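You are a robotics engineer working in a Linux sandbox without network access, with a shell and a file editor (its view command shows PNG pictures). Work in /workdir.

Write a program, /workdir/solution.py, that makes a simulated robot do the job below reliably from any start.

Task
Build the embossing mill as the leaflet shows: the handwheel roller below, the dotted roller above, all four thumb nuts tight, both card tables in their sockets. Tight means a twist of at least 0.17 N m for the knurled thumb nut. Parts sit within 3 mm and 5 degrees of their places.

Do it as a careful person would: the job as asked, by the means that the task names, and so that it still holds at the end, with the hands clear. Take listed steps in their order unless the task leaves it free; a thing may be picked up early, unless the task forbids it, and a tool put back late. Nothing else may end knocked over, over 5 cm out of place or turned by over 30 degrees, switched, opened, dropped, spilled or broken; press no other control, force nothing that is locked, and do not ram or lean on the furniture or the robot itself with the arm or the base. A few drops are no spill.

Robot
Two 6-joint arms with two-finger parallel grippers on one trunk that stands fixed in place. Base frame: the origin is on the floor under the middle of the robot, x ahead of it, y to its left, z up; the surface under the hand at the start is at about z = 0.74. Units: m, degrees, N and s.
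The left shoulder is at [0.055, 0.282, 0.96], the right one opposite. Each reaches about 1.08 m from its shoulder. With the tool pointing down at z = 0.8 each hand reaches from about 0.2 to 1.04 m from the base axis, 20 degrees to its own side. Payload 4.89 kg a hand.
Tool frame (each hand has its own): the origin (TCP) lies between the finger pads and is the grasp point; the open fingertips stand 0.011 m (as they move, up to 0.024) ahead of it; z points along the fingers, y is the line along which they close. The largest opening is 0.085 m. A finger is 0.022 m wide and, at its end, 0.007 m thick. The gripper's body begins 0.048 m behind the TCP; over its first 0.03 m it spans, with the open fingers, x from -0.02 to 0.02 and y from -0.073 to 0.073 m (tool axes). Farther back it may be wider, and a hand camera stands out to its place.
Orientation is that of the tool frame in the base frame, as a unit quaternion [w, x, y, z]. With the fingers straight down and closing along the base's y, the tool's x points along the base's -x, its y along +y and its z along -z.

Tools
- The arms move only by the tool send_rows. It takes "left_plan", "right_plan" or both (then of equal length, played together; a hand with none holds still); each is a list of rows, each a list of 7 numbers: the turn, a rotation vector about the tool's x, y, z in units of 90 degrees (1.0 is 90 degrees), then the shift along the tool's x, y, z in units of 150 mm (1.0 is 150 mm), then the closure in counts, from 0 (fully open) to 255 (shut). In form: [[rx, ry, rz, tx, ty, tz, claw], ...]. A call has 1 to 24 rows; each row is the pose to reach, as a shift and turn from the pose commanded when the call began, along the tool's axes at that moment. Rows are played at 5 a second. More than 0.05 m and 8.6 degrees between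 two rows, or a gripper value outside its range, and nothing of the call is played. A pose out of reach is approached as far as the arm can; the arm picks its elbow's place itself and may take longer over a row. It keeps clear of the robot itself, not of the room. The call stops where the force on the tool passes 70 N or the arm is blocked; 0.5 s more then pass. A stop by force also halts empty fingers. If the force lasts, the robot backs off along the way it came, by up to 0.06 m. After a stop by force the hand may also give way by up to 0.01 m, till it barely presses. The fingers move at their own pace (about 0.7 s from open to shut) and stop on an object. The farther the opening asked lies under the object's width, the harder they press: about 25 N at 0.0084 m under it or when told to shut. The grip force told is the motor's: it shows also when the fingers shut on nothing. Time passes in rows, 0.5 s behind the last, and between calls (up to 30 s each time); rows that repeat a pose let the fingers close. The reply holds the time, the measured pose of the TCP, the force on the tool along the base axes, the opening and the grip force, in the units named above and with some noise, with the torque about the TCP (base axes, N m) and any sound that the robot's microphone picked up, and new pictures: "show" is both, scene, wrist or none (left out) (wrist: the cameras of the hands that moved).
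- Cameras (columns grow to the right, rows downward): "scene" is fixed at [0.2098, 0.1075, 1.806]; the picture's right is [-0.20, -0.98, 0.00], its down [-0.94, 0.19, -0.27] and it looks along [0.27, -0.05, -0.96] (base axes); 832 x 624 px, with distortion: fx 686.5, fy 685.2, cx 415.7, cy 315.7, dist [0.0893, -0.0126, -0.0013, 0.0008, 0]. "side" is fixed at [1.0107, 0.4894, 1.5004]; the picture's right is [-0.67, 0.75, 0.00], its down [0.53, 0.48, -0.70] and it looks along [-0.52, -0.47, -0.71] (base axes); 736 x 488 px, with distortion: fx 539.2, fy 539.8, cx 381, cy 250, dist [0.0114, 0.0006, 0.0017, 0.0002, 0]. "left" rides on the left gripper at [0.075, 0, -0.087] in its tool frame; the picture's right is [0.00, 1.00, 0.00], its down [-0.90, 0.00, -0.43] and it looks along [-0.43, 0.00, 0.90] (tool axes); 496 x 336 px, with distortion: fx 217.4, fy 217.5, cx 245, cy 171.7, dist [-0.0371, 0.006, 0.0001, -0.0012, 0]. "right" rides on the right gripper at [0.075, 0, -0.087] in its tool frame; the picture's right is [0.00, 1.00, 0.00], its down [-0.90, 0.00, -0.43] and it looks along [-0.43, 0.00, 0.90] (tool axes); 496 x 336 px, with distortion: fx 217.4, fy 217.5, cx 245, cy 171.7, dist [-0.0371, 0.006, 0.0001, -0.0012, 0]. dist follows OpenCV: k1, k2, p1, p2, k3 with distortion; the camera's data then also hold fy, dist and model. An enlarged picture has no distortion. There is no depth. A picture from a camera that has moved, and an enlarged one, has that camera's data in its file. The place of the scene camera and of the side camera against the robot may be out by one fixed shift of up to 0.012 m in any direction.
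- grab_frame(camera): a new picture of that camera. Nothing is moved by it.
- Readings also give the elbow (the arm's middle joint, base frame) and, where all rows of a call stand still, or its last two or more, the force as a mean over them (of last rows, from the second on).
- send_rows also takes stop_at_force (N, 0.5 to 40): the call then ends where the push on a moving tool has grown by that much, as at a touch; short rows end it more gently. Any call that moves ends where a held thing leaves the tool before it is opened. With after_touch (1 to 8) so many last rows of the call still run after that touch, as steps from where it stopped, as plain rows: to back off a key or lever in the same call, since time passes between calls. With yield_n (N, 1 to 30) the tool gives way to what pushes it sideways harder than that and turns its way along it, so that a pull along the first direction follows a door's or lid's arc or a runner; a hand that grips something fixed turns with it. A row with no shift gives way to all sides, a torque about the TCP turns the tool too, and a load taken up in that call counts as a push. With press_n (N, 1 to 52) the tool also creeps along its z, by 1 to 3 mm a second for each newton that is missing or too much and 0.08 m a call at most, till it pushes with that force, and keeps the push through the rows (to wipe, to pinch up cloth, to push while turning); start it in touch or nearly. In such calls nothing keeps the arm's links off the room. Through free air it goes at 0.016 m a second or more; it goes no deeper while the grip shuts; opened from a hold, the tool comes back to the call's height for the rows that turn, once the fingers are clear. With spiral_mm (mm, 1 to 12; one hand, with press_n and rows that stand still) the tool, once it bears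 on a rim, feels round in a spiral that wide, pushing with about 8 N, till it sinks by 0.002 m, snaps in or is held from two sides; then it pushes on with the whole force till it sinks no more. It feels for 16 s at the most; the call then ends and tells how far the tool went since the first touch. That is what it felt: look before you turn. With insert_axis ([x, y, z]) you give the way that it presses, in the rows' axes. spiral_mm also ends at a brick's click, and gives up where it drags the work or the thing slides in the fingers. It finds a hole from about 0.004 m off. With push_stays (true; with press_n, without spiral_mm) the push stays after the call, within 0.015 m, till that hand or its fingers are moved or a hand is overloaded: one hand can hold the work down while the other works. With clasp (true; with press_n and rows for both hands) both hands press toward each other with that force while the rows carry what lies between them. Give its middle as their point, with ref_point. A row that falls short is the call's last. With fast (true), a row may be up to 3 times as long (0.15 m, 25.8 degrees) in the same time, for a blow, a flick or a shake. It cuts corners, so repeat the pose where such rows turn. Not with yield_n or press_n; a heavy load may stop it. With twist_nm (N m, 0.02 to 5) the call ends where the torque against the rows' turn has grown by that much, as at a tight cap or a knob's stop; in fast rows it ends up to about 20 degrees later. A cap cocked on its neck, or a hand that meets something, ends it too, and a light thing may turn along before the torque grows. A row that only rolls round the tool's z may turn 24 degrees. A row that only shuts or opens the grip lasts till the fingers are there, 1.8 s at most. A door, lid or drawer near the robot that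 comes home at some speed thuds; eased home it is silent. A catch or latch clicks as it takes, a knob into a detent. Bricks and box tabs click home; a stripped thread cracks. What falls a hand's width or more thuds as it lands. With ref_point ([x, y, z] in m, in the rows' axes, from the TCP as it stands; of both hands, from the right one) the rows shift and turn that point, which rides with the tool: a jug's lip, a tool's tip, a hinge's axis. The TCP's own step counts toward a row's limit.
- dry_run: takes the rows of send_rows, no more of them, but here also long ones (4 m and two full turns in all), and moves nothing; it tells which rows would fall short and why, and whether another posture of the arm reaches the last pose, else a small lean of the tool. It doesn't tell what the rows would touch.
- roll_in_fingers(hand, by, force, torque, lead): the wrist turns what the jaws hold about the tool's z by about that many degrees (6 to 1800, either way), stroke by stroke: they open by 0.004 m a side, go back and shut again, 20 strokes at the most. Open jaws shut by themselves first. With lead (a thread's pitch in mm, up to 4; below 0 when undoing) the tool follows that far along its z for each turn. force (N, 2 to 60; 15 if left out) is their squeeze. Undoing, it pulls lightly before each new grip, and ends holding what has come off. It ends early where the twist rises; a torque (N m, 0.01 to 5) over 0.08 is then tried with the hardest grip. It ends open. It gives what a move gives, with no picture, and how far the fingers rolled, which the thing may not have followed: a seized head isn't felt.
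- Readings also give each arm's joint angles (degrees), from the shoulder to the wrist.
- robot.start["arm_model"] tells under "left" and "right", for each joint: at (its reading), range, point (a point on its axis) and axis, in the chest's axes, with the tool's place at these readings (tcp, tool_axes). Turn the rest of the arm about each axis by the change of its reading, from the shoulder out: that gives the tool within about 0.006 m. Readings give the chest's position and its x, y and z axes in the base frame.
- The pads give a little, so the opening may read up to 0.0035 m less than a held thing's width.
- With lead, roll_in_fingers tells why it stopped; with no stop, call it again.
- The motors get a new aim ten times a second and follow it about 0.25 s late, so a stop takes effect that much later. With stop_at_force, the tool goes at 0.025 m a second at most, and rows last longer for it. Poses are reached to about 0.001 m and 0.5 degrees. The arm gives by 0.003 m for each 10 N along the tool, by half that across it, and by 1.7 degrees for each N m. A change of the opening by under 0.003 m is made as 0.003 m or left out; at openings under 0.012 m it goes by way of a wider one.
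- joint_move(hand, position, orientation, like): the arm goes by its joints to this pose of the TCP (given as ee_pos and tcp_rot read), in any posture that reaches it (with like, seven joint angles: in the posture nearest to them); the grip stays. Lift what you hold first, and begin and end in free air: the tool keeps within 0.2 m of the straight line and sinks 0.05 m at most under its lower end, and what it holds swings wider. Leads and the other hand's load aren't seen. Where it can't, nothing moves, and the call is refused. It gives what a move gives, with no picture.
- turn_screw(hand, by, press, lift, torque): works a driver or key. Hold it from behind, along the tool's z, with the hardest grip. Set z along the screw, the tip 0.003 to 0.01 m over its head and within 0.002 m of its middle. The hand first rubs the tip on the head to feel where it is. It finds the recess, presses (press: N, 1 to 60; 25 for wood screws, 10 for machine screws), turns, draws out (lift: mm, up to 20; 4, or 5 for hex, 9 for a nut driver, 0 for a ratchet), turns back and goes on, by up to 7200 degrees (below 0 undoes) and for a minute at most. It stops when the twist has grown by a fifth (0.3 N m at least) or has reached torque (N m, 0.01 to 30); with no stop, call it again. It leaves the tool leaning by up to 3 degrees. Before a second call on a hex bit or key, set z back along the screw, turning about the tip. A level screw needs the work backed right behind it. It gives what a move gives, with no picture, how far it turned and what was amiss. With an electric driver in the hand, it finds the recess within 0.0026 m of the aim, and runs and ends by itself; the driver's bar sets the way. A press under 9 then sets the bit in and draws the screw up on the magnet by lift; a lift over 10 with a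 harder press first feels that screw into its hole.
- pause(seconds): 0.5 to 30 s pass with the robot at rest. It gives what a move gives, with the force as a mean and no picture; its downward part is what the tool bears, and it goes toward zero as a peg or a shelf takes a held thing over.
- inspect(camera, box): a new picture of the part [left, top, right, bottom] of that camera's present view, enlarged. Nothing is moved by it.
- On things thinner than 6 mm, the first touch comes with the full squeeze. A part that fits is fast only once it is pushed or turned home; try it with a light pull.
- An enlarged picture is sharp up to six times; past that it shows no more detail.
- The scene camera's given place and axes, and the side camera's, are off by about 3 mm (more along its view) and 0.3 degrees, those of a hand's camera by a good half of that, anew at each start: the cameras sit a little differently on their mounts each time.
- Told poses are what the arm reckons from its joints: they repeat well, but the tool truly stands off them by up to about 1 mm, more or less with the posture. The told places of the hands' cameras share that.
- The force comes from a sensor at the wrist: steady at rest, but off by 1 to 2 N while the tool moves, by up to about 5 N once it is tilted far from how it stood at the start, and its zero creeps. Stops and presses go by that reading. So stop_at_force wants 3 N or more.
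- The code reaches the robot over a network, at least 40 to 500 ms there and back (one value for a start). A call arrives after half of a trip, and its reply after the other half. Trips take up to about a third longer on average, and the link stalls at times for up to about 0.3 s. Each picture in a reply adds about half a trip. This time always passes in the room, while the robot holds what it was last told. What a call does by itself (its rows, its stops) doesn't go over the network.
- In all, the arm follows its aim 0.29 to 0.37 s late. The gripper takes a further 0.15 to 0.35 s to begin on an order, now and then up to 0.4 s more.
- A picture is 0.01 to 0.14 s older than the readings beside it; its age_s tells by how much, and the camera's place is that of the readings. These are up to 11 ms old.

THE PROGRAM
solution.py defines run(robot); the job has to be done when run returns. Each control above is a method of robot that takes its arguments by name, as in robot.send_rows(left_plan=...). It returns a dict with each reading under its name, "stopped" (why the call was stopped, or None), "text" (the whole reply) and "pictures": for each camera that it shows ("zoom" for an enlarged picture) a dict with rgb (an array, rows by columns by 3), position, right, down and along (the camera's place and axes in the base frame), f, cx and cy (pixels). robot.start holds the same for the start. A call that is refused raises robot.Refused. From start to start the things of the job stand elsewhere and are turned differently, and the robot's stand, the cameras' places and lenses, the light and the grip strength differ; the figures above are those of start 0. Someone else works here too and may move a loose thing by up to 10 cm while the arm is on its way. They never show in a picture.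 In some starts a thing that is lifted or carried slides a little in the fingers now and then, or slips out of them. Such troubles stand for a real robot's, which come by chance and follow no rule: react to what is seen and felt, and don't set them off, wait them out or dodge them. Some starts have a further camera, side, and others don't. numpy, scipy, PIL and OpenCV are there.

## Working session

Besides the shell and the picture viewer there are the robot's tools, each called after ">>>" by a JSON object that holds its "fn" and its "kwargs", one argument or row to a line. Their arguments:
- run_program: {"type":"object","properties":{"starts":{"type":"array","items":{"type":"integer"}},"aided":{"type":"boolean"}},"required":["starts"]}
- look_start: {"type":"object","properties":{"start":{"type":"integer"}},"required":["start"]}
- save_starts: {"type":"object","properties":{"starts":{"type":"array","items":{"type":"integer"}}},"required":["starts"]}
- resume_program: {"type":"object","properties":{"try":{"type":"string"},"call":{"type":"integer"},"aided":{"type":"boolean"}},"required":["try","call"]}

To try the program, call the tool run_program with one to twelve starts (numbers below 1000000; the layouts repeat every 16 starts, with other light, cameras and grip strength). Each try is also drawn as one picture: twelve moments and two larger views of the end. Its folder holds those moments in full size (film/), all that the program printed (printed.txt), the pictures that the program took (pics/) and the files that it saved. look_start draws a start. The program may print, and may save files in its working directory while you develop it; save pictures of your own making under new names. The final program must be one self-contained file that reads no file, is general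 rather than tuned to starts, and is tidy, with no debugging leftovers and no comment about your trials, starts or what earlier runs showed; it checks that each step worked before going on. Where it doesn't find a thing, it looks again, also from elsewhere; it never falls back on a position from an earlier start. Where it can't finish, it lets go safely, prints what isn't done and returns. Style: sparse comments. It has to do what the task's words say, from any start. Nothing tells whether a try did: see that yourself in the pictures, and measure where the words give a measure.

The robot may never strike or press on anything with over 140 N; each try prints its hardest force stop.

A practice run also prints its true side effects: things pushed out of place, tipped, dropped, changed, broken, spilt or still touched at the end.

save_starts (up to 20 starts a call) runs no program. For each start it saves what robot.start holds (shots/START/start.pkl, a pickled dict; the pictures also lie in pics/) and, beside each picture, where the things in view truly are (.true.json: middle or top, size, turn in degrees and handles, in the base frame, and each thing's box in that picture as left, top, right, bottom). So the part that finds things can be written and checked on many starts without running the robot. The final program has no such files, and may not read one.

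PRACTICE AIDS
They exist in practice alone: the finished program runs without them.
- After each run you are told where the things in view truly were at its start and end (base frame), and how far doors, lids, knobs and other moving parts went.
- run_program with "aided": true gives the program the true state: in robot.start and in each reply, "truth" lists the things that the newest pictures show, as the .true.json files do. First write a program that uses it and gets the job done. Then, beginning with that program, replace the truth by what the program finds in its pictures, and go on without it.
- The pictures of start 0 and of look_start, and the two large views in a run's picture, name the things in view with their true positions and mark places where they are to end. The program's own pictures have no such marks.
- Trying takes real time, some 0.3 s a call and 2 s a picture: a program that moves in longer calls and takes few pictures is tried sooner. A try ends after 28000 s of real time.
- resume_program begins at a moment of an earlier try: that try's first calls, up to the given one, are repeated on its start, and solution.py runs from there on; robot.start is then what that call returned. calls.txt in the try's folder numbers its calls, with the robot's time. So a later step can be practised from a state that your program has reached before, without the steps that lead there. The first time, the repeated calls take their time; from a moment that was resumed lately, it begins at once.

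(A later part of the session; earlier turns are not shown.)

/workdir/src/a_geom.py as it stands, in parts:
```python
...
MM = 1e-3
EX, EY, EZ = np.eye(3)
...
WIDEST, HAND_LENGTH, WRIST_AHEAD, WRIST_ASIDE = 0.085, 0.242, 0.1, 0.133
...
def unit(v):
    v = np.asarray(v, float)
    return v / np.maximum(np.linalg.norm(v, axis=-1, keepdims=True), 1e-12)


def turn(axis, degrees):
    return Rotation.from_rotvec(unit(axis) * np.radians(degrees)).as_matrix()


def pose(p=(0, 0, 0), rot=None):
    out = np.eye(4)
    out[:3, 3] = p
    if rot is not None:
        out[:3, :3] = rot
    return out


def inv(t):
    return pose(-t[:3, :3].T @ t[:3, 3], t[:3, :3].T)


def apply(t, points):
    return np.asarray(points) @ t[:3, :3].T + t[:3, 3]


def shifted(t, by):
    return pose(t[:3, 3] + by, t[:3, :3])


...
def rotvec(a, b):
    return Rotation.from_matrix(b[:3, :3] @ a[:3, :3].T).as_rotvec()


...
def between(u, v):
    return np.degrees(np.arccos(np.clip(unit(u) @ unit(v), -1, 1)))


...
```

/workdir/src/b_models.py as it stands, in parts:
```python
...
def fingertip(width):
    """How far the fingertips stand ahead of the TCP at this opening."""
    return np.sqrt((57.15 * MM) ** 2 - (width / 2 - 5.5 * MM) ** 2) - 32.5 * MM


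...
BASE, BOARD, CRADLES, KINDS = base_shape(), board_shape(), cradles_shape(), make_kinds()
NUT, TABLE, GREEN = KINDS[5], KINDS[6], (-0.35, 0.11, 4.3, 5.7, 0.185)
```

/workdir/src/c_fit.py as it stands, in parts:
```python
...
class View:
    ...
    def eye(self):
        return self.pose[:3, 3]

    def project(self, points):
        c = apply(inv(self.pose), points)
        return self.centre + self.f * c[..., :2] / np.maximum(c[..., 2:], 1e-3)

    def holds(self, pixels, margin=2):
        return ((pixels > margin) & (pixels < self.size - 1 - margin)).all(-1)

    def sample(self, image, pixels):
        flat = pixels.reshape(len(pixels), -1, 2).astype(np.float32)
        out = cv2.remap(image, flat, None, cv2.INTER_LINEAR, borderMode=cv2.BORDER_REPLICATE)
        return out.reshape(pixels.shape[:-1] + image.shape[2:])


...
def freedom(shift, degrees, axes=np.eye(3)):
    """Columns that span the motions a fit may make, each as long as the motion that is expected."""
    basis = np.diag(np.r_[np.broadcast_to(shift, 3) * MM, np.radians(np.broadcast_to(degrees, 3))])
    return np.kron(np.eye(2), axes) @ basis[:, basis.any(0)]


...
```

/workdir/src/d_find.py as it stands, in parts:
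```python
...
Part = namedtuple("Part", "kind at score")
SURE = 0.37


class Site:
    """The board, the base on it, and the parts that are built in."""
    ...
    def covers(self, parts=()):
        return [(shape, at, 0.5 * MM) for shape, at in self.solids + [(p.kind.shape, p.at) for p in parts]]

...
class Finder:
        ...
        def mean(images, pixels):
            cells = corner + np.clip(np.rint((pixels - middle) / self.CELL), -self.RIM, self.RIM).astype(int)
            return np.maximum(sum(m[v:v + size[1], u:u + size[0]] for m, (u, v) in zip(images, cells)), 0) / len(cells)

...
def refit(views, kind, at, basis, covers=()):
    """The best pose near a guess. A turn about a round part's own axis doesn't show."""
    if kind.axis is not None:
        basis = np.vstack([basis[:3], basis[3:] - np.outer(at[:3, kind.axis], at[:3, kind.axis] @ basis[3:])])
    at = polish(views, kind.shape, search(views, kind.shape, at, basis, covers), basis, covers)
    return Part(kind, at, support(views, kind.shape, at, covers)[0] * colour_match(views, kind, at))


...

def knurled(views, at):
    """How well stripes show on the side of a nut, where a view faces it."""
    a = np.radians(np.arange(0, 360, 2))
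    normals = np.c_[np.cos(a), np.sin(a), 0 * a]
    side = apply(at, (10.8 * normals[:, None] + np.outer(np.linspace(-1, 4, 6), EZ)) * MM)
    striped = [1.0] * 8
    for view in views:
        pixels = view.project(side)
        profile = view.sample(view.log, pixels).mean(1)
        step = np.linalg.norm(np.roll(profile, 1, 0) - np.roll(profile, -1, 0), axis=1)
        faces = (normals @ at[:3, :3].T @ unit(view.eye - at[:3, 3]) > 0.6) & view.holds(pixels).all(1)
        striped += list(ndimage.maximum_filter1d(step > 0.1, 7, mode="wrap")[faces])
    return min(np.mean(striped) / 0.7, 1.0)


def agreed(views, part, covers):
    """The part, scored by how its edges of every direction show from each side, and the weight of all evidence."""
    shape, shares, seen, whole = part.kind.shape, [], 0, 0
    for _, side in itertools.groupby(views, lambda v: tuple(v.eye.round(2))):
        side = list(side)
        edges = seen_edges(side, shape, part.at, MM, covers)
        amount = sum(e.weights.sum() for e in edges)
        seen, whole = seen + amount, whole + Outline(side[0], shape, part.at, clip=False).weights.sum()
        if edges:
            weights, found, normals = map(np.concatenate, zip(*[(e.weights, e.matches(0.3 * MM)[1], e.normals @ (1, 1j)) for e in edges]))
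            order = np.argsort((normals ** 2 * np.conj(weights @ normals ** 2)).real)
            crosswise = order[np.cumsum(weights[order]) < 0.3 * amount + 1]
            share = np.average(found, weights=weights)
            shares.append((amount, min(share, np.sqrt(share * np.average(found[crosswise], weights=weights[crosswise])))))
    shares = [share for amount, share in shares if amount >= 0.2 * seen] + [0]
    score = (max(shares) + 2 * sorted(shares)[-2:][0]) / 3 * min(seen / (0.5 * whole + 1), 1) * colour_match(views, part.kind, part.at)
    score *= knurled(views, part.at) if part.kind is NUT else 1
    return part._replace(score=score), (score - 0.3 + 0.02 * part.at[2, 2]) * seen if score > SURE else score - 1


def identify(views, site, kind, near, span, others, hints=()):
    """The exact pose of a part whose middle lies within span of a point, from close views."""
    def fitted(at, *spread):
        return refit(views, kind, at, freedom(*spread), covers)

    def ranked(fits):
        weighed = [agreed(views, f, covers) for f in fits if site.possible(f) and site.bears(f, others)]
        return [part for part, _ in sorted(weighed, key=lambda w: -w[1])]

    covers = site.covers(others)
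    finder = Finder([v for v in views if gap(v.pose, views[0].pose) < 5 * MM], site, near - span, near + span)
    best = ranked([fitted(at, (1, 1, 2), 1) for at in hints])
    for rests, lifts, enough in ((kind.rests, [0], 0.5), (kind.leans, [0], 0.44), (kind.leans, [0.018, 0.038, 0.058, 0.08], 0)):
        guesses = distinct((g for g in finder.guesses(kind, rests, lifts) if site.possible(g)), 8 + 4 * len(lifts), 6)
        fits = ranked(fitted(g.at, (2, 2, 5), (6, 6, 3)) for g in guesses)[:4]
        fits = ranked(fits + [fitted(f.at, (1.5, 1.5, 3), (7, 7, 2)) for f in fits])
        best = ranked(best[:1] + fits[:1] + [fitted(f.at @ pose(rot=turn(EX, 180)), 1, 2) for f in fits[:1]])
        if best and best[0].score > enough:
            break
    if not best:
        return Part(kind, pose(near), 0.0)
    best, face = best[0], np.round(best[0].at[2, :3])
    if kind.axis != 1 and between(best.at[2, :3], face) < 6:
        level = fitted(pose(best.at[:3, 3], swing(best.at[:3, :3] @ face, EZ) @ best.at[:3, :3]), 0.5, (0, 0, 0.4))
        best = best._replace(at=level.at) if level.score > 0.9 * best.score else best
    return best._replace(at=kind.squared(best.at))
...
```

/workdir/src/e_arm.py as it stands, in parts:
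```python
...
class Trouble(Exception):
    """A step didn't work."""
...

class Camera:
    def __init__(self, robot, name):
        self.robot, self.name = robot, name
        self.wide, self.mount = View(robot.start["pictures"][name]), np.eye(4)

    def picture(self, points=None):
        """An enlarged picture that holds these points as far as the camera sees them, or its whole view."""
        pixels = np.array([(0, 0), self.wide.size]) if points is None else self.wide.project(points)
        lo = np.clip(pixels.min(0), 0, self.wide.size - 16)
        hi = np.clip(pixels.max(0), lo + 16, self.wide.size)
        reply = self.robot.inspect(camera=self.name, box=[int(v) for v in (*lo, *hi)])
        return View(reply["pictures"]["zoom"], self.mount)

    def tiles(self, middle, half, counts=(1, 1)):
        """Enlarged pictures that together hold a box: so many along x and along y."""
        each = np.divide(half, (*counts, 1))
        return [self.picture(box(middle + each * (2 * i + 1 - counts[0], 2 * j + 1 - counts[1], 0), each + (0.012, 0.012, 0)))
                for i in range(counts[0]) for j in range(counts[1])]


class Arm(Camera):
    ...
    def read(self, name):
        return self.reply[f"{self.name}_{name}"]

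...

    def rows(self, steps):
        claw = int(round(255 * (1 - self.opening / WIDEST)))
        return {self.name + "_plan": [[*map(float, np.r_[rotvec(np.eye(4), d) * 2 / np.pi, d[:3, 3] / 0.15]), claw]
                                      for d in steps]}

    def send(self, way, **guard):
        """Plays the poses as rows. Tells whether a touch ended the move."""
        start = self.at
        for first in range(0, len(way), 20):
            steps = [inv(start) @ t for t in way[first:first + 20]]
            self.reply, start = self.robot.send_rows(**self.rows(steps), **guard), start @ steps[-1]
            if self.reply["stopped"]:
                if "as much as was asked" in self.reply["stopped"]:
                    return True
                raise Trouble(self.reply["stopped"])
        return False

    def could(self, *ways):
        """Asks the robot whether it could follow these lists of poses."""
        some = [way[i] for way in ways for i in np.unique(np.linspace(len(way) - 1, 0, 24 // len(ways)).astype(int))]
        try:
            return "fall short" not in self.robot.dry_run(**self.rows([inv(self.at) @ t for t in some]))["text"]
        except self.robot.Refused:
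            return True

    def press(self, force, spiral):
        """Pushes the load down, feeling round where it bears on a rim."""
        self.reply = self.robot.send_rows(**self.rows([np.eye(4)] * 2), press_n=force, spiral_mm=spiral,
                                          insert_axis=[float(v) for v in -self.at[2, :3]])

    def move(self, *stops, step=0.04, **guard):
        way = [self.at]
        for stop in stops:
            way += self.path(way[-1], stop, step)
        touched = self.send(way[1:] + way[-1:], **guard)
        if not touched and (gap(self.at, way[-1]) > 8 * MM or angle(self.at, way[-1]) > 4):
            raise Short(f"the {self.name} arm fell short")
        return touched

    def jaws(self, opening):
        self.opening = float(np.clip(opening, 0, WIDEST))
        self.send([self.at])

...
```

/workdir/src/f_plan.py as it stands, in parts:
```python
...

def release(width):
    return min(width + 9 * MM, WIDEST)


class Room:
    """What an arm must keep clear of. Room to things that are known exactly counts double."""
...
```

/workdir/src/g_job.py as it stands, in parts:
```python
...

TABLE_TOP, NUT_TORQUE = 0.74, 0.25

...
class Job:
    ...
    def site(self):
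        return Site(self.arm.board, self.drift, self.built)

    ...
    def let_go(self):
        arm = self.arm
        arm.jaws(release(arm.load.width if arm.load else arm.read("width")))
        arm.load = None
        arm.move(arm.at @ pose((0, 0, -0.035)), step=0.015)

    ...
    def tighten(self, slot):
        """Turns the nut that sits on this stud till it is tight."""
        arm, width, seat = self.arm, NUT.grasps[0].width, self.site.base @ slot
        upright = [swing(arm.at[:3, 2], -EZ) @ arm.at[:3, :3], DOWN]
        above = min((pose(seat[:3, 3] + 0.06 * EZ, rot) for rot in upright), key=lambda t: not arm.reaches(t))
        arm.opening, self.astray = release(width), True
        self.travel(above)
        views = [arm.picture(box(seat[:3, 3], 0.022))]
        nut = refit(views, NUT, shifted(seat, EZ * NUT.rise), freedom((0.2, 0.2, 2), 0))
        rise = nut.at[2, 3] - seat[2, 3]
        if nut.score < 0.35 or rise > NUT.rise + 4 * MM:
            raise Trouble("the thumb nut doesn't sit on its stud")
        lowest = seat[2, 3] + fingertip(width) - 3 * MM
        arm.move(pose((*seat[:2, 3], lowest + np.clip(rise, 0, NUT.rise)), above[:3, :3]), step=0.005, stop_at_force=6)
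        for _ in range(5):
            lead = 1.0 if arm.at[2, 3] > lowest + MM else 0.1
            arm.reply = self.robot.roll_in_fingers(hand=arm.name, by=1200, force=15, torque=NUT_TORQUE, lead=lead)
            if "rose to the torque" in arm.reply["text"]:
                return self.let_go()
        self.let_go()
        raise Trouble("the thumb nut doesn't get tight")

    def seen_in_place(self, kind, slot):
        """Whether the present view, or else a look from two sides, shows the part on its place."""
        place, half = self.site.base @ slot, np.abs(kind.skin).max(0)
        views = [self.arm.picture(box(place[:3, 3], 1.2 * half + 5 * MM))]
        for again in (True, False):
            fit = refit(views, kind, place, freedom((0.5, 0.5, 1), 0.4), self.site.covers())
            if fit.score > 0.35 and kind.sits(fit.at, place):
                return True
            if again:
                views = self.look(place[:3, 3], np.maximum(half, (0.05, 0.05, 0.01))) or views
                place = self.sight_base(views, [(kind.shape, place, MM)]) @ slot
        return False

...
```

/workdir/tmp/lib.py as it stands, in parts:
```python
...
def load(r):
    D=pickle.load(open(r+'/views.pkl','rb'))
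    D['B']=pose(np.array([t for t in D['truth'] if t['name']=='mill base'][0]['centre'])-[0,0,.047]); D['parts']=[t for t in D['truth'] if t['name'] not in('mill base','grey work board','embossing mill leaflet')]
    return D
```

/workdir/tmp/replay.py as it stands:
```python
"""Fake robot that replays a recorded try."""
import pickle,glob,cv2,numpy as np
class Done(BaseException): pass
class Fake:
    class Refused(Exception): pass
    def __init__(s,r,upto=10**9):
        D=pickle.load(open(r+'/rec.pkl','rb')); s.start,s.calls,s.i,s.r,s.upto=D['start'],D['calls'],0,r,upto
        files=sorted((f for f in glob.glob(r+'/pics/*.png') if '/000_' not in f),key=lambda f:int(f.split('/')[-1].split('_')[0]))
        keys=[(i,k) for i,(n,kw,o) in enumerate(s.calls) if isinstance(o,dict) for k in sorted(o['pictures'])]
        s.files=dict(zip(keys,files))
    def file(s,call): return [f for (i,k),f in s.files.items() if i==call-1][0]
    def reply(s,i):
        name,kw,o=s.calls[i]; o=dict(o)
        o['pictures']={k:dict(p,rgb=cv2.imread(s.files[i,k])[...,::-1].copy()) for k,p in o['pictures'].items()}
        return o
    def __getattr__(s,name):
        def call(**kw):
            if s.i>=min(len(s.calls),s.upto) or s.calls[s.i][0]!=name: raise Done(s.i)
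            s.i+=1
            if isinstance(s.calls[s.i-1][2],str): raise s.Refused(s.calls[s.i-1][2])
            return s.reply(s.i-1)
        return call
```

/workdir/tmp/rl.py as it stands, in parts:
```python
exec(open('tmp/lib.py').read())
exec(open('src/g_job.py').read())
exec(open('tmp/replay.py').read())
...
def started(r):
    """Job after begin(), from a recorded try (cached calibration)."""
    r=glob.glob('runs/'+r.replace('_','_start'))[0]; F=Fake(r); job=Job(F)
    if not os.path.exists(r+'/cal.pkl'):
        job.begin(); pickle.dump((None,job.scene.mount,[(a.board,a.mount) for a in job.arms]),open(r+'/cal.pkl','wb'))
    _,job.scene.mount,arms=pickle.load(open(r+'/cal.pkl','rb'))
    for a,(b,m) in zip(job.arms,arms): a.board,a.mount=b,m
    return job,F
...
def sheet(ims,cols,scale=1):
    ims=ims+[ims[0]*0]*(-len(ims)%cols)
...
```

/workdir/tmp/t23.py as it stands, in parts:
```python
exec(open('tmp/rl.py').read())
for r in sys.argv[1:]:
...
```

```bash
cd /workdir && grep -n -A22 "tighten" runs/014_start172/log.txt | cut -c1-330 | head -60
```

```text
518: 304    538   tighten [-28.  -70.   86.5]
519- 305    539    - send r 2  [-28.4 -70.  147.3] z[  0.3  -0.2 -57.3] h90.1 w30.4 g0 [-0.2 -0.1 -0.5] 
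520: 306    539      fit tighten s0.71 d[-0.2  0.1  1.2] a0.0
521- 307    542    - send r 8 {'stop_at_force': 6} [-27.6 -70.1 113.6] z[ -0.3   0.4 -57.3] h90.1 w30.4 g0 [0.3 0.  0.5] 
522- 308    606    - roll r 0 {'by': 1200, 'force': 15, 'torque': 0.25, 'lead': 1.0} [-28.6 -69.8 112.1] z[ -0.1   0.2 -57.3] h-30.7 w32.5 g0 [-0.3  0.2 -0.5]  fingers rolled: 1020.0 strokes: 7
523- 309    667    - roll r 0 {'by': 1200, 'force': 15, 'torque': 0.25, 'lead': 1.0} [-28.4 -69.9 111.1] z[  0.5   0.4 -57.3] h-31.1 w32.5 g0 [-0.3 -0.4  0.2]  fingers rolled: 900.0 strokes: 6
524- 310    702    - roll r 0 {'by': 1200, 'force': 15, 'torque': 0.25, 'lead': 1.0} [-28.7 -69.9 110.6] z[  0.5   0.4 -57.3] h130.5 w32.5 g0 [-0.6  0.1  0.3] the twist at the wrist rose to the torque asked for fingers rolled: 254.0 strokes: 4 stopped: the twist at the wrist rose to the torque asked for
525- 311    703    - send r 1  [-28.7 -69.9 110.5] z[  0.5   0.4 -57.3] h130.5 w41.6 g0 [-0.4  0.2  0.2] 
526- 312    704    - send r 4  [-28.7 -70.2 145.5] z[  0.5   0.4 -57.3] h130.5 w41.6 g0 [ 0.1  0.4 -0.3] 
527- 313    706   - send r 2  [-28.7 -70.2 145.3] z[  0.5   0.4 -57.3] h130.5 w41.6 g0 [-0.2  0.5 -0.3] 
528- 313    706   seen_in_place thumb nut [-28.  -70.   86.5]
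529- 314    706      fit seen_in_place s0.72 d[-0.4 -0.5  1.4] a2.0
530- 314    706   = seen_in_place True cpu 0.0
531- 314    706  fit_one thumb nut 0.0000
532- 314    706   examine <thumb nut [ 101.4 -275.6    6.7] z[-3.2  3.3 57.1] h90.0 s0.58>
533- 316    710    - send r 17  [ 149.  -324.   150.3] z[-11.8  11.8 -54.8] h44.8 w85.1 g0 [-0.6 -0.7  0. ] 
534- 318    712    - send r 6  [  82.8 -255.5  163.8] z[ 12.4 -12.6 -54.5] h45.3 w85.1 g0 [-0.2  0.4 -0.1] 
535- 319    712      identified <thumb nut [ 100.2 -273.5    7.6] z[ 0.1  0.  57.3] h90.0 s0.53>
536- 319    712   = examine <thumb nut [ 100.2 -273.5    7.6] z[ 0.1  0.  57.3] h90.0 s0.53> cpu 2.0
537- 319    712   plan thumb nut [ 100.2 -273.5    7.6] z[ 0.1  0.  57.3] h90.0 . . 0.0000
538- 320    712   = plan <cost 0 w22/38 at[-0.   0.  20.9] tilt0 goal [ 28.  -70.4  92.5] z[-0.   0.  57.3] h90.0> cpu 0.2
539- 320    712   pick <thumb nut [ 100.2 -273.5    7.6] z[ 0.1  0.  57.3] h90.0 s0.53> <cost 0 w22/38 at[-0.   0.  20.9] tilt0 goal [ 28.  -70.4  92.5] z[-0.   0.  57.3] h90.0>
540- 321    717    - send r 11  [ 100.1 -272.8  117.9] z[ -0.2   0.2 -57.3] h89.8 w85.1 g0 [ 0.4 -0.3  0.2] 
541- 322    719    - send r 3  [ 100.3 -273.8   73.6] z[  0.   -0.4 -57.3] h90.2 w38.0 g0 [ 0.  -0.4  0.7] 
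542- 323    719      fit pick s0.65 d[ 0.5 -0.6 -1. ] a0.0
--
577: 338    743   tighten [ 28.  -70.   86.5]
578- 339    744    - send r 2  [ 29.2 -70.6 146.9] z[  0.2  -0.2 -57.3] h90.3 w30.8 g0 [-0.5 -0.1 -0.2] 
579: 340    744      fit tighten s0.67 d[ 0.1 -0.3  0.3] a0.0
580- 341    746    - send r 8 {'stop_at_force': 6} [ 27.2 -69.6 113.5] z[ -0.4  -0.2 -57.3] h90.3 w30.8 g0 [-0.3 -0.5  0.5] 
581- 342    810    - roll r 0 {'by': 1200, 'force': 15, 'torque': 0.25, 'lead': 1.0} [ 27.2 -69.6 110.8] z[  0.5  -0.  -57.3] h-40.3 w32.9 g0 [-0.2 -0.1  0.5]  fingers rolled: 1030.0 strokes: 7
582- 343    872    - roll r 0 {'by': 1200, 'force': 15, 'torque': 0.25, 'lead': 1.0} [ 27.5 -69.4 108.3] z[  0.2  -0.3 -57.3] h-41.0 w32.5 g0 [-0.4 -0.4 -0.3]  fingers rolled: 900.0 strokes: 6
583- 344    908    - roll r 0 {'by': 1200, 'force': 15, 'torque': 0.25, 'lead': 0.1} [ 27.6 -69.4 107.9] z[  0.1  -0.3 -57.3] h121.8 w32.5 g0 [-0.2  0.3  0.1] the twist at the wrist rose to the torque asked for fingers rolled: 224.0 strokes: 4 stopped: the twist at the wrist rose to the torque asked for
584- 345    909    - send r 1  [ 27.6 -69.4 107.9] z[  0.1  -0.3 -57.3] h121.8 w41.2 g0 [0.  0.2 0. ] 
585- 346    910    - send r 4  [ 27.6 -69.4 143.1] z[  0.1  -0.3 -57.3] h121.8 w41.2 g0 [-0.2  0.4  0.2] 
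586- 347    911   - send r 2  [ 27.5 -69.4 142.9] z[  0.1  -0.3 -57.3] h121.8 w41.2 g0 [-0.6  0.3  0.3] 
587- 347    911   seen_in_place thumb nut [ 28.  -70.   86.5]
588- 348    911      fit seen_in_place s0.72 d[-0.6 -0.4  1.3] a1.8
589- 348    911   = seen_in_place True cpu 0.1
590- 348    911  fit_one thumb nut 0.0000
591- 349    914   - send r 12  [ 228.7 -379.1  351.8] z[ -0.2  -0.  -57.3] h90.2 w41.2 g0 [-0.5  0.3  0.2] 
592- 349    914   examine <thumb nut [-88.1 297.8   2.8] z[ 1.2 -1.2 57.3] h90.2 s0.46>
593- 351    918    - send l 11  [-19.3 297.3 146.1] z[-16.6  -0.3 -54.8] h90.3 w85.1 g0 [0.2 0.7 0.1] 
594- 353    920    - send l 6  [-114.3  298.2  159.7] z[ 17.4   0.1 -54.6] h89.8 w85.1 g0 [0.7 0.5 0.5] 
595- 354    920      identified <thumb nut [-87.1 295.8   8.2] z[ 0.   0.  57.3] h-136.1 s0.53>
596- 354    920   = examine <thumb nut [-87.1 295.8   8.2] z[ 0.   0.  57.3] h-136.1 s0.53> cpu 2.7
597- 354    920   plan thumb nut [-87.1 295.8   8.2] z[ 0.   0.  57.3] h-136.1 . . 0.0000
598- 355    920   = plan <cost 0 w22/38 at[-0.  -0.  20.9] tilt0 goal [28.2 70.  92.5] z[-0.  -0.  57.3] h-135.0> cpu 0.2
599- 355    920   pick <thumb nut [-87.1 295.8   8.2] z[ 0.   0.  57.3] h-136.1 s0.53> <cost 0 w22/38 at[-0.  -0.  20.9] tilt0 goal [28.2 70.  92.5] z[-0.  -0.  57.3] h-135.0>
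600- 356    924    - send l 4  [-86.7 296.  117.9] z[  0.1  -0.2 -57.3] h89.2 w85.1 g0 [-0.7 -0.2  0.9] 
601- 357    926    - send l 3  [-87.1 295.5  74.7] z[ -0.2  -0.2 -57.3] h88.8 w37.6 g0 [0.1 0.3 0.1] 
--
636: 372    946   tighten [28.  70.  86.5]
637- 373    947    - send l 2  [ 28.1  70.2 146.8] z[  0.2   0.2 -57.3] h89.9 w30.8 g0 [-1.   0.8  0.4] 
638: 374    947      fit tighten s0.71 d[ 1.   0.3 -0.8] a0.0
639- 375    950    - send l 8 {'stop_at_force': 6} [ 26.8  69.7 112.7] z[ -0.5  -0.4 -57.3] h89.9 w30.8 g0 [-0.1  0.8  0.7] 
640- 376   1016    - roll l 0 {'by': 1200, 'force': 15, 'torque': 0.25, 'lead': 1.0} [ 26.8  69.6 109.8] z[ -0.5  -0.4 -57.3] h-80.1 w32.5 g0 [-0.1  0.5  0. ]  fingers rolled: 1070.0 strokes: 7
641- 377   1077    - roll l 0 {'by': 1200, 'force': 15, 'torque': 0.25, 'lead': 1.0} [ 27.3  69.6 106.6] z[ -0.9   0.5 -57.3] h-80.2 w32.5 g0 [0.2 0.2 0.2]  fingers rolled: 900.0 strokes: 6
642- 378   1110    - roll l 0 {'by': 1200, 'force': 15, 'torque': 0.25, 'lead': 0.1} [ 27.8  69.5 106.2] z[ -0.7   0.2 -57.3] h82.9 w32.5 g0 [-0.8  0.6 -0.1] the twist at the wrist rose to the torque asked for fingers rolled: 181.0 strokes: 4 stopped: the twist at the wrist rose to the torque asked for
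643- 379   1111    - send l 1  [ 27.8  69.5 106.2] z[ -0.7   0.2 -57.3] h82.9 w41.6 g0 [-1.1  1.  -0.2] 
```

```bash
cd /workdir && cat runs/01[24]*/log.txt | grep -o "stopped in row.*" | sed 's/[0-9]\+/N/g' | cut -c1-100 | sort | uniq -c; cat tmp/lib.py tmp/vis.py; cat > tmp/t26.py <<'E'
exec(open('tmp/rl.py').read())
ims=[]
for n in sys.argv[1:]:
    vs,B,at=pickle.load(open(f'tmp/nut_014_{n}.pkl','rb'))
    for v in vs:
        c=v.project(at[:3,3]); r=int(v.f*0.019/np.linalg.norm(v.eye-at[:3,3]))
        im=cv2.getRectSubPix(v.rgb[...,::-1].copy(),(2*r,2*r),tuple(map(float,c)))
        im=cv2.resize(im,(240,240),interpolation=cv2.INTER_CUBIC); cv2.putText(im,f'{n} {between(at[:3,2],EZ):.0f} {2*r}px',(2,14),0,.5,(0,0,255),1); ims.append(im)
sheet(ims,6)
E
python3 tmp/t26.py 174_499 174_577 174_610 174_635 174_373 174_407 173_426 173_443 173_477 173_519 173_595 165_541
```

```text
     47 stopped in row N (left hand): it sank and bears again, or is held from two sides; the comm the left 
     17 stopped in row N (left hand): the force on the tool changed by as much as was asked; the 
      5 stopped in row N (left hand): the force on the tool changed by as much as was asked; the c
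      5 stopped in row N (left hand): the held thing left the tool; the commanded pose is now the 
      3 stopped in row N (left hand): the held thing left the tool; the commanded pose is now the  heard: th
     16 stopped in row N (left hand): the held thing left the tool; the commanded pose is now the measured o
     32 stopped in row N (right hand): it sank and bears again, or is held from two sides; the com the right
     12 stopped in row N (right hand): the force on the tool changed by as much as was asked; the
      3 stopped in row N (right hand): the force on the tool changed by as much as was asked; the 
      1 stopped in row N (right hand): the held thing left the tool; the commanded pose is now th stops so f
      1 stopped in row N (right hand): the held thing left the tool; the commanded pose is now the
     10 stopped in row N (right hand): the held thing left the tool; the commanded pose is now the measured 
      2 stopped in row N (right hand): the held thing left the tool; the commanded pose is now the stops so 
import pickle,glob,time,os,sys
exec(''.join(open(f).read() for f in sorted(glob.glob('src/[a-f]_*.py')))+open('tmp/vis.py').read())
from mont import mont
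np.set_printoptions(precision=2,suppress=True,linewidth=220)
RUNS=sorted(glob.glob('runs/00[89]_start*'),key=lambda r:int(r.split('start')[1])%16)
def load(r):
    D=pickle.load(open(r+'/views.pkl','rb'))
    D['B']=pose(np.array([t for t in D['truth'] if t['name']=='mill base'][0]['centre'])-[0,0,.047]); D['parts']=[t for t in D['truth'] if t['name'] not in('mill base','grey work board','embossing mill leaflet')]
    return D
def draw(view,items,k=1):
    im=cv2.resize(view.rgb[...,::-1],None,fx=k,fy=k,interpolation=cv2.INTER_CUBIC)
    for it in items:
        shape,at=it[:2]
        e=Edges(view,shape,at,1*MM,it[2] if len(it)>2 else ())
        if not e.count: continue
        st=e.matches(0.3*MM)[1]
        for p,s in zip(e.pixels,st):
            cv2.circle(im,(int(round((p[0]+.5)*k-.5)),int(round((p[1]+.5)*k-.5))),1,(0,255,0) if s>0.3 else (255,0,255),-1)
    return im
```

View /workdir/tmp/a.jpg

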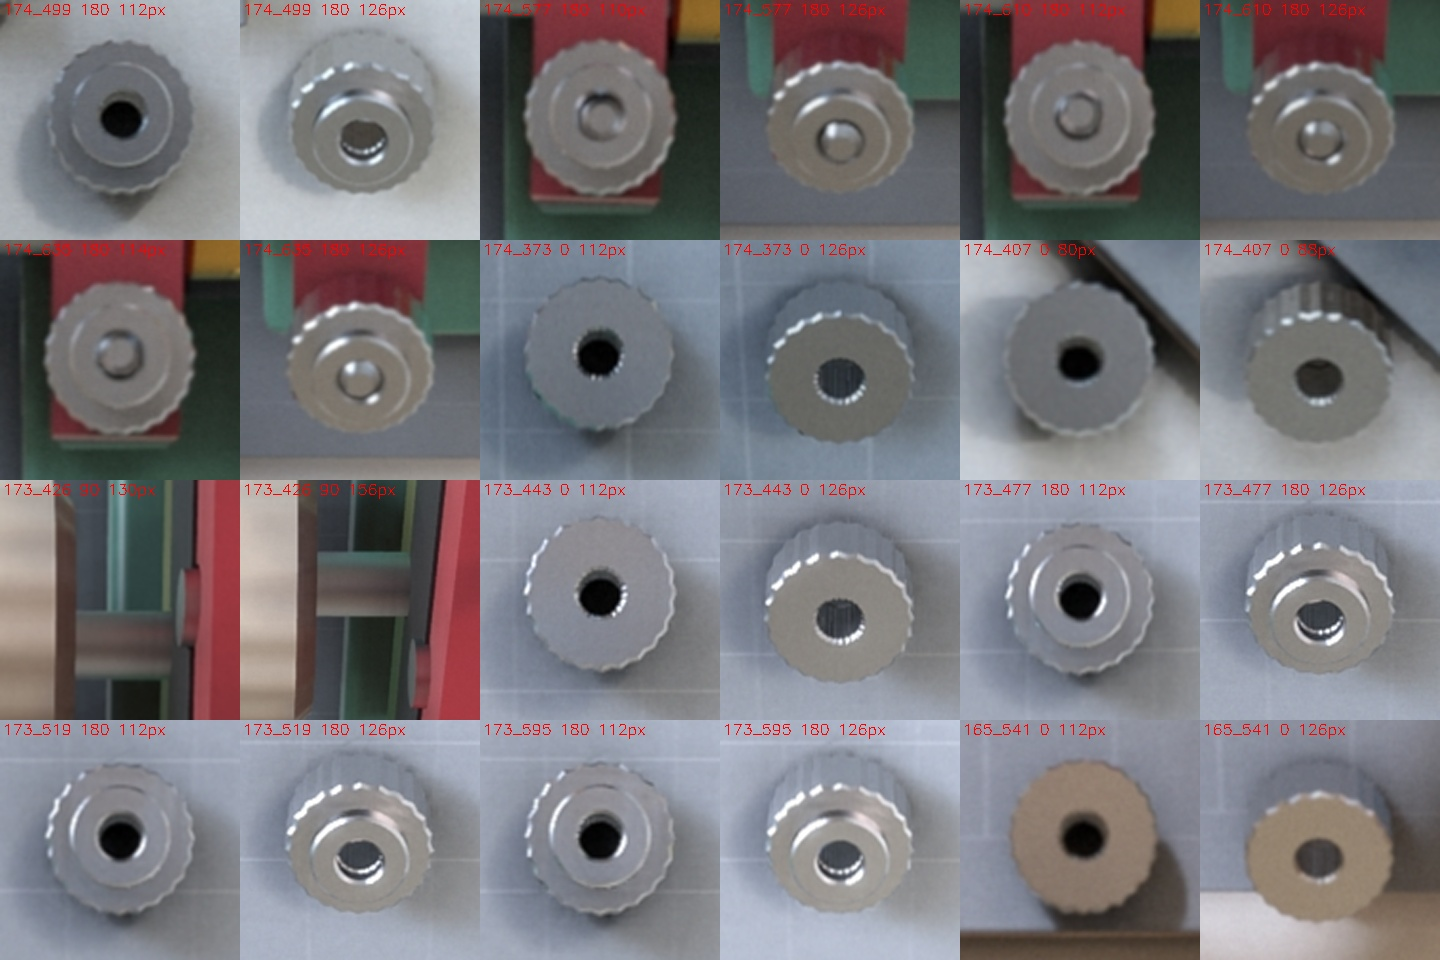

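```bash
cd /workdir && cat > tmp/t27.py <<'E'
exec(open('tmp/rl.py').read())
a = np.radians(np.arange(0, 360, 2)); normals = np.c_[np.cos(a), np.sin(a), 0 * a]
def plain(views,at):
    top = apply(at, (normals[:, None] * np.linspace(5, 9.2, 8)[:, None] + 6.5 * EZ) * MM); out=[]
    for view in views:
        if at[:3, 2] @ unit(view.eye - at[:3, 3]) > 0.6:
            face = ndimage.uniform_filter1d(view.sample(view.log, view.project(top)),7,axis=0,mode='wrap')
            out.append(np.percentile(np.linalg.norm(face[:, 2:] - face[:, :-2], axis=2).max(1),[25,50,75]))
    return np.array(out).ravel()
FLIP=pose((0,0,3*MM),turn(EX,180))
for f in sorted(glob.glob('tmp/nut_014_*.pkl')):
    vs,B,at=pickle.load(open(f,'rb')); site=Site(B,built=[(k,s) for k in KINDS[:5] for s in k.slots]); c=site.covers()
    a1=agreed(vs,Part(NUT,at,0),c); fl=refit(vs,NUT,at@FLIP,freedom(1.5,2),c); a2=agreed(vs,fl,c)
    print(f[12:-4],round(between(at[:3,2],EZ)),f'{a1[0].score:.2f} {a1[1]:.0f}',plain(vs,at),'| flip',f'{a2[0].score:.2f} {a2[1]:.0f}',plain(vs,fl.at), (inv(at)@fl.at)[:3,3]*1000)
E
python3 tmp/t27.py | head -60
```

```text
160_256 49 0.58 48 [0.01 0.01 0.01] | flip 0.45 25 [] [-0.15 -0.15  3.3 ]
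160_292 0 0.49 35 [0.02 0.03 0.03 0.02 0.02 0.03] | flip 0.44 22 [] [ 0.12 -0.33  2.09]
160_326 0 0.49 36 [0.02 0.03 0.03 0.02 0.02 0.03] | flip 0.43 21 [] [-0.04 -0.31  2.07]
160_359 0 0.54 44 [0.02 0.03 0.03 0.02 0.02 0.03] | flip 0.40 15 [] [-0.44 -0.19  1.9 ]
160_436 0 0.61 55 [0.01 0.01 0.02 0.01 0.01 0.02] | flip 0.47 28 [] [ 0.06 -0.    2.83]
164_282 0 0.60 54 [0.01 0.02 0.02 0.02 0.02 0.02] | flip 0.47 27 [] [-0.04 -0.2   1.93]
164_315 0 0.44 27 [0.01 0.02 0.02 0.01 0.02 0.02] | flip 0.36 -1 [] [0.08 0.1  2.45]
164_349 0 0.53 42 [0.01 0.02 0.02 0.01 0.02 0.03] | flip 0.42 18 [] [-0.35 -0.03  3.17]
164_393 17 0.51 39 [0.01 0.01 0.02 0.01 0.02 0.02] | flip 0.39 13 [] [ 0.21 -0.64  3.93]
165_303 0 0.41 21 [0.01 0.02 0.02 0.01 0.02 0.02] | flip 0.42 18 [] [-0.1   0.04  2.67]
165_338 0 0.44 26 [0.02 0.02 0.03 0.02 0.02 0.02] | flip 0.43 21 [] [ 0.04 -0.08  2.46]
165_417 0 0.57 49 [0.01 0.02 0.02 0.02 0.02 0.02] | flip 0.51 36 [] [-0.16  0.05  2.99]
165_431 0 0.45 28 [0.02 0.02 0.03 0.02 0.02 0.03] | flip 0.38 11 [] [0.05 0.37 2.92]
165_509 0 0.50 38 [0.02 0.02 0.03 0.01 0.02 0.03] | flip 0.44 23 [] [ 0.16 -0.31  2.66]
165_524 90 0.05 -1 [] | flip 0.04 -1 [] [-0.07  1.58  2.19]
165_541 0 0.35 -1 [0.01 0.02 0.02 0.01 0.02 0.02] | flip 0.30 -1 [] [ 0.02 -0.13  2.6 ]
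165_584 90 0.27 -1 [] | flip 0.24 -1 [] [ 0.08 -0.19  4.4 ]
165_626 90 0.51 29 [] | flip 0.50 33 [] [-0.03 -0.08 -0.06]
165_674 8 0.26 -1 [0.18 0.5  1.26 0.61 0.93 1.22] | flip 0.15 -1 [] [ 0.84  2.44 -2.93]
165_753 0 0.38 17 [0.01 0.02 0.02 0.01 0.02 0.02] | flip 0.37 10 [] [-0.09 -0.09  2.86]
172_281 0 0.51 38 [0.01 0.02 0.02 0.01 0.01 0.02] | flip 0.49 31 [] [-0.06 -0.09  2.39]
172_314 0 0.47 32 [0.02 0.02 0.03 0.01 0.02 0.02] | flip 0.46 26 [] [ 0.37 -0.17  2.44]
172_349 0 0.53 42 [0.01 0.01 0.02 0.01 0.01 0.01] | flip 0.42 18 [] [0.25 0.17 2.26]
172_382 0 0.54 45 [0.01 0.01 0.02 0.01 0.01 0.01] | flip 0.41 16 [] [-0.1  -0.23  2.31]
173_297 0 0.50 37 [0.01 0.01 0.01 0.01 0.01 0.01] | flip 0.45 23 [] [ 0.13 -0.22  2.  ]
173_332 5 0.54 45 [0.01 0.02 0.02 0.01 0.01 0.01] | flip 0.43 20 [] [ 0.08 -0.41  2.  ]
173_366 0 0.58 50 [0.01 0.02 0.02 0.01 0.02 0.03] | flip 0.42 18 [] [0.32 0.04 1.95]
173_426 90 0.31 -1 [] | flip 0.23 -1 [] [-0.04 -0.31  4.67]
173_443 0 0.48 34 [0.01 0.02 0.02 0.01 0.02 0.03] | flip 0.41 17 [] [-0.47 -0.02  3.45]
173_477 180 0.54 41 [] | flip 0.46 29 [0.16 0.27 0.35 0.16 0.44 0.62] [0.06 0.05 2.87]
173_519 180 0.54 41 [] | flip 0.44 27 [0.15 0.21 0.28 0.2  0.45 0.62] [0.05 0.03 2.99]
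173_536 180 0.54 40 [] | flip 0.41 21 [0.19 0.24 0.3  0.2  0.45 0.64] [-0.28  0.04  2.16]
173_553 180 0.54 41 [] | flip 0.45 28 [0.17 0.23 0.31 0.19 0.43 0.6 ] [0.05 0.04 2.96]
173_595 180 0.54 41 [] | flip 0.44 27 [0.19 0.23 0.29 0.18 0.43 0.59] [0.03 0.01 2.87]
174_373 0 0.46 31 [0.02 0.02 0.02 0.01 0.02 0.02] | flip 0.38 11 [] [-0.47 -0.02  3.43]
174_407 0 0.48 34 [0.02 0.02 0.03 0.02 0.02 0.02] | flip 0.35 -1 [] [-0.09 -0.22  2.08]
174_440 0 0.42 24 [0.02 0.02 0.03 0.02 0.02 0.03] | flip 0.36 -1 [] [-0.05  0.24  2.54]
174_473 180 0.49 31 [] | flip 0.45 29 [0.22 0.28 0.38 0.16 0.39 0.61] [-0.19 -0.14  2.61]
174_479 45 0.08 -1 [] | flip 0.13 -1 [] [-1.06  4.96 -0.18]
174_499 180 0.45 24 [] | flip 0.43 25 [0.18 0.27 0.33 0.17 0.39 0.66] [-0.36  0.47  2.31]
174_577 180 0.53 31 [] | flip 0.44 24 [0.07 0.14 0.28 0.15 0.25 0.43] [-0.5  -0.12  1.75]
174_610 180 0.53 31 [] | flip 0.46 24 [0.08 0.16 0.26 0.18 0.31 0.52] [-0.16  0.32  2.75]
174_635 180 0.51 27 [] | flip 0.43 21 [0.07 0.12 0.25 0.18 0.32 0.48] [-0.13  0.04  2.82]
174_694 180 0.53 31 [] | flip 0.44 22 [0.08 0.13 0.24 0.16 0.29 0.47] [-0.23 -0.13  2.86]
174_726 180 0.52 30 [] | flip 0.43 23 [0.06 0.12 0.26 0.1  0.29 0.47] [-0.44  0.29  1.95]
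174_758 180 0.51 27 [] | flip 0.40 16 [0.08 0.17 0.28 0.19 0.27 0.4 ] [-0.17 -0.25  2.26]
```

```bash
cd /workdir && cp -r src tmp/src_ctx5 && python3 - <<'E'
import re
p='src/d_find.py'; s=open(p).read()
old=s[s.index('def knurled'):s.index('def agreed')]
new='''def knurled(views, at):
    """How well stripes show on the side of a nut, where a view faces it."""
    side = apply(at, (10.8 * SPOKES[:, None] + np.outer(np.linspace(-1, 4, 6), EZ)) * MM)
    striped = [1.0] * 8
    for view in views:
        pixels = view.project(side)
        profile = view.sample(view.log, pixels).mean(1)
        step = np.linalg.norm(np.roll(profile, 1, 0) - np.roll(profile, -1, 0), axis=1)
        faces = (SPOKES @ at[:3, :3].T @ unit(view.eye - at[:3, 3]) > 0.6) & view.holds(pixels).all(1)
        striped += list(ndimage.maximum_filter1d(step > 0.1, 7, mode="wrap")[faces])
    return min(np.mean(striped) / 0.7, 1.0)


def right_way_up(views, at):
    """How well the face of a nut that is in view looks the part: the top is plain, the underside has a collar."""
    right = [0.8] * 8
    for view in views:
        facing = at[:3, 2] @ unit(view.eye - at[:3, 3])
        if abs(facing) > 0.6:
            face = apply(at, (SPOKES[:, None] * np.linspace(5, 9.2, 8)[:, None] + np.sign(facing) * 6.5 * EZ) * MM)
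            rays = ndimage.uniform_filter1d(view.sample(view.log, view.project(face)), 7, axis=0, mode="wrap")
            right += list((np.linalg.norm(rays[:, 2:] - rays[:, :-2], axis=2).max(1) > 0.06) == (facing < 0))
    return min(np.mean(right) / 0.8, 1.2)


'''
s=s.replace(old,new)
s=s.replace('score *= knurled(views, part.at) if part.kind is NUT else 1','score *= knurled(views, part.at) * right_way_up(views, part.at) if part.kind is NUT else 1')
s=s.replace('SURE = 0.37\n','SURE = 0.37\nSPOKES = np.array([turn(EZ, a) @ EX for a in range(0, 360, 2)])\n')
s=s.replace('[fitted(f.at @ pose(rot=turn(EX, 180)), 1, 2) for f in fits[:1]]','[fitted(f.at @ flip, 1, 2) for f in fits[:1]]')
s=s.replace('    covers = site.covers(others)\n    finder','    covers, flip = site.covers(others), pose(EZ * 3 * MM * (kind is NUT), turn(EX, 180))\n    finder')
open(p,'w').write(s)
E
cat > tmp/t27.py <<'E'
exec(open('tmp/rl.py').read())
FLIP=pose((0,0,3*MM),turn(EX,180))
for f in sorted(glob.glob('tmp/nut_014_*.pkl')):
    vs,B,at=pickle.load(open(f,'rb')); site=Site(B,built=[(k,s) for k in KINDS[:5] for s in k.slots]); c=site.covers()
    a1=agreed(vs,Part(NUT,at,0),c); fl=refit(vs,NUT,at@FLIP,freedom(1.5,2),c); a2=agreed(vs,fl,c)
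    print(f[12:-4],round(between(at[:3,2],EZ)),f'{a1[0].score:.2f} {right_way_up(vs,at):.2f} | flip {a2[0].score:.2f} {right_way_up(vs,fl.at):.2f}',end='  ;  ')
print()
for r in '014_160 014_164 014_165 014_172 014_173 014_174'.split():
    job,F=started(r)
    for l in open(F.r+'/log.txt'):
        m=re.match(r' *(\d+) +\d+ +tighten \[([^\]]*)\]',l)
        if not m: continue
        c=int(m.group(1)); i=[i+1 for i in range(c,c+8) if F.calls[i][0]=='inspect'][0]; v=view(job,F,i)
        seat=job.arm.board@pose(np.array(m.group(2).split(),float)*MM)
        nut=refit([v],NUT,shifted(seat,EZ*NUT.rise),freedom((1,1,2),0))
        print(r,i,f'{nut.score:.2f} {right_way_up([v],nut.at):.2f}',end=' ; ')
E
python3 tmp/t27.py | head -60
```

```text
160_256 49 0.69 1.20 | flip 0.44 0.97  ;  160_292 0 0.58 1.20 | flip 0.15 0.34  ;  160_326 0 0.59 1.20 | flip 0.16 0.37  ;  160_359 0 0.65 1.20 | flip 0.15 0.38  ;  160_436 0 0.73 1.20 | flip 0.21 0.45  ;  164_282 0 0.72 1.20 | flip 0.14 0.29  ;  164_315 0 0.53 1.20 | flip 0.14 0.39  ;  164_349 0 0.64 1.20 | flip 0.15 0.35  ;  164_393 17 0.62 1.20 | flip 0.11 0.28  ;  165_303 0 0.49 1.20 | flip 0.17 0.42  ;  165_338 0 0.52 1.20 | flip 0.17 0.39  ;  165_417 0 0.69 1.20 | flip 0.21 0.40  ;  165_431 0 0.53 1.20 | flip 0.16 0.41  ;  165_509 0 0.60 1.20 | flip 0.17 0.39  ;  165_524 90 0.05 1.00 | flip 0.04 1.00  ;  165_541 0 0.42 1.20 | flip 0.12 0.42  ;  165_584 90 0.27 1.00 | flip 0.24 1.00  ;  165_626 90 0.51 1.00 | flip 0.50 1.00  ;  165_674 8 0.02 0.09 | flip 0.17 1.14  ;  165_753 0 0.46 1.20 | flip 0.15 0.40  ;  172_281 0 0.61 1.20 | flip 0.19 0.39  ;  172_314 0 0.56 1.20 | flip 0.19 0.41  ;  172_349 0 0.64 1.20 | flip 0.15 0.37  ;  172_382 0 0.65 1.20 | flip 0.14 0.35  ;  173_297 0 0.60 1.20 | flip 0.16 0.36  ;  173_332 5 0.65 1.20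 | flip 0.15 0.34  ;  173_366 0 0.69 1.20 | flip 0.15 0.36  ;  173_426 90 0.31 1.00 | flip 0.23 1.00  ;  173_443 0 0.58 1.20 | flip 0.16 0.39  ;  173_477 180 0.61 1.14 | flip 0.03 0.07  ;  173_519 180 0.61 1.12 | flip 0.04 0.08  ;  173_536 180 0.59 1.10 | flip 0.04 0.09  ;  173_553 180 0.64 1.18 | flip 0.02 0.04  ;  173_595 180 0.62 1.15 | flip 0.03 0.06  ;  174_373 0 0.56 1.20 | flip 0.14 0.38  ;  174_407 0 0.58 1.20 | flip 0.14 0.41  ;  174_440 0 0.51 1.20 | flip 0.16 0.44  ;  174_473 180 0.59 1.20 | flip 0.02 0.06  ;  174_479 45 0.08 1.00 | flip 0.13 1.00  ;  174_499 180 0.53 1.19 | flip 0.03 0.07  ;  174_577 180 0.59 1.12 | flip 0.08 0.18  ;  174_610 180 0.58 1.09 | flip 0.07 0.16  ;  174_635 180 0.54 1.08 | flip 0.09 0.21  ;  174_694 180 0.59 1.12 | flip 0.08 0.18  ;  174_726 180 0.53 1.02 | flip 0.11 0.26  ;  174_758 180 0.56 1.10 | flip 0.07 0.17  ;  
014_160 282 0.75 1.20 ; 014_160 317 0.72 1.20 ; 014_160 351 0.76 1.20 ; 014_160 384 0.79 1.20 ; 014_160 443 0.72 1.20 ; 014_164 307 0.75 1.20 ; 014_164 340 0.68 1.20 ; 014_164 374 0.66 1.20 ; 014_164 419 0.73 1.20 ; 014_165 328 0.62 1.20 ; 014_165 363 0.70 1.20 ; 014_165 424 0.68 1.20 ; 014_165 456 0.62 1.20 ; 014_165 516 0.62 1.20 ; 014_165 778 0.65 1.20 ; 014_172 306 0.71 1.20 ; 014_172 340 0.67 1.20 ; 014_172 374 0.71 1.20 ; 014_172 407 0.76 1.20 ; 014_173 323 0.70 1.20 ; 014_174 399 0.75 1.20 ; 014_174 465 0.69 1.20 ; 014_174 525 0.38 0.41 ; 014_174 584 0.39 0.12 ; 014_174 617 0.52 0.22 ; 014_174 642 0.52 0.16 ; 
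```

```bash
cd /workdir && python3 - <<'E'
p='src/e_arm.py'; s=open(p).read()
old=s[s.index('    def rows(self, steps):'):s.index('    def move(self')]
new='''    def rows(self, steps):
        """Rows from steps in the tool's axes: a rotation vector and a shift each."""
        claw = int(round(255 * (1 - self.opening / WIDEST)))
        return {self.name + "_plan": [[*map(float, np.r_[spin * 2 / np.pi, shift / 0.15]), claw] for spin, shift in steps]}

    def play(self, steps, **guard):
        """Tells whether the force or twist that was asked for ended the rows."""
        self.reply = self.robot.send_rows(**self.rows(steps), **guard)
        stopped = self.reply["stopped"]
        if stopped and "asked" not in stopped:
            raise Trouble(stopped)
        return bool(stopped)

    def send(self, way, **guard):
        starts = [self.at] + way[19::20]
        return any(self.play(steps_from(start, way[i:i + 20]), **guard) for start, i in zip(starts, range(0, len(way), 20)))

    def could(self, *ways):
        """Asks the robot whether it could follow these lists of poses."""
        some = [way[i] for way in ways for i in np.unique(np.linspace(len(way) - 1, 0, 24 // len(ways)).astype(int))]
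        try:
            return "fall short" not in self.robot.dry_run(**self.rows(steps_from(self.at, some)))["text"]
        except self.robot.Refused:
            return True

    def press(self, force, spiral):
        """Pushes the load down, feeling round where it bears on a rim."""
        self.reply = self.robot.send_rows(**self.rows(np.zeros((2, 2, 3))), press_n=force, spiral_mm=spiral,
                                          insert_axis=[float(v) for v in -self.at[2, :3]])

    def roll(self, degrees, pace=23.5, sink=0.0, **guard):
        shares = np.linspace(0, 1, int(abs(degrees) / pace) + 2)[1:]
        return self.play([(EZ * np.radians(degrees) * t, EZ * sink * t) for t in shares], **guard)

    def stroke(self, width, degrees, **how):
        """Winds the wrist back, grips anew and turns to the right. Tells whether a twist ended that."""
        self.jaws(release(width))
        self.roll(-150 - self.read("joint angles")[-1])
        self.jaws(width - 10 * MM)
        if not self.holds(width):
            raise Trouble("the fingers have nothing to turn")
        return self.roll(degrees, **how)

'''
s=s.replace(old,new)
s=s.replace('''class Camera:
''','''def steps_from(start, way):
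    return [(rotvec(np.eye(4), d), d[:3, 3]) for d in inv(start) @ np.array(way)]


def release(width):
    return min(width + 9 * MM, WIDEST)


class Camera:
''',1)
open(p,'w').write(s)
p='src/f_plan.py'; s=open(p).read()
s=s.replace('''def release(width):
    return min(width + 9 * MM, WIDEST)


''','')
open(p,'w').write(s)
p='src/g_job.py'; s=open(p).read()
old=s[s.index('        if nut.score < 0.35 or rise'):s.index('    def seen_in_place')]
new='''        if nut.score * right_way_up(views, nut.at) < 0.35 or rise > NUT.rise + 4 * MM:
            raise Trouble("the thumb nut doesn't sit on its stud")
        lowest = seat[2, 3] + fingertip(width) - 3 * MM
        arm.move(pose((*seat[:2, 3], lowest + np.clip(rise, 0, NUT.rise)), above[:3, :3]), step=0.005, stop_at_force=6)
        for _ in range(14):
            sink = np.clip(arm.at[2, 3] - lowest, 0, PITCH * 295 / 360)
            if arm.stroke(width, 295, sink=sink, twist_nm=SEATED) and arm.stroke(width, 110, pace=5, twist_nm=TIGHT):
                # A stop on twist swings back a little, so the last stroke runs on till the pads slip.
                arm.stroke(width, 60, pace=4)
                return self.let_go()
        raise Trouble("the thumb nut doesn't get tight")

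'''
s=s.replace(old,new)
s=s.replace('TABLE_TOP, NUT_TORQUE = 0.74, 0.25','TABLE_TOP, PITCH, SEATED, TIGHT = 0.74, MM, 0.14, 0.18')
open(p,'w').write(s)
E
grep -n "roll_in_fingers\|NUT_TORQUE" src/*.py
```

```text
(no output)
```

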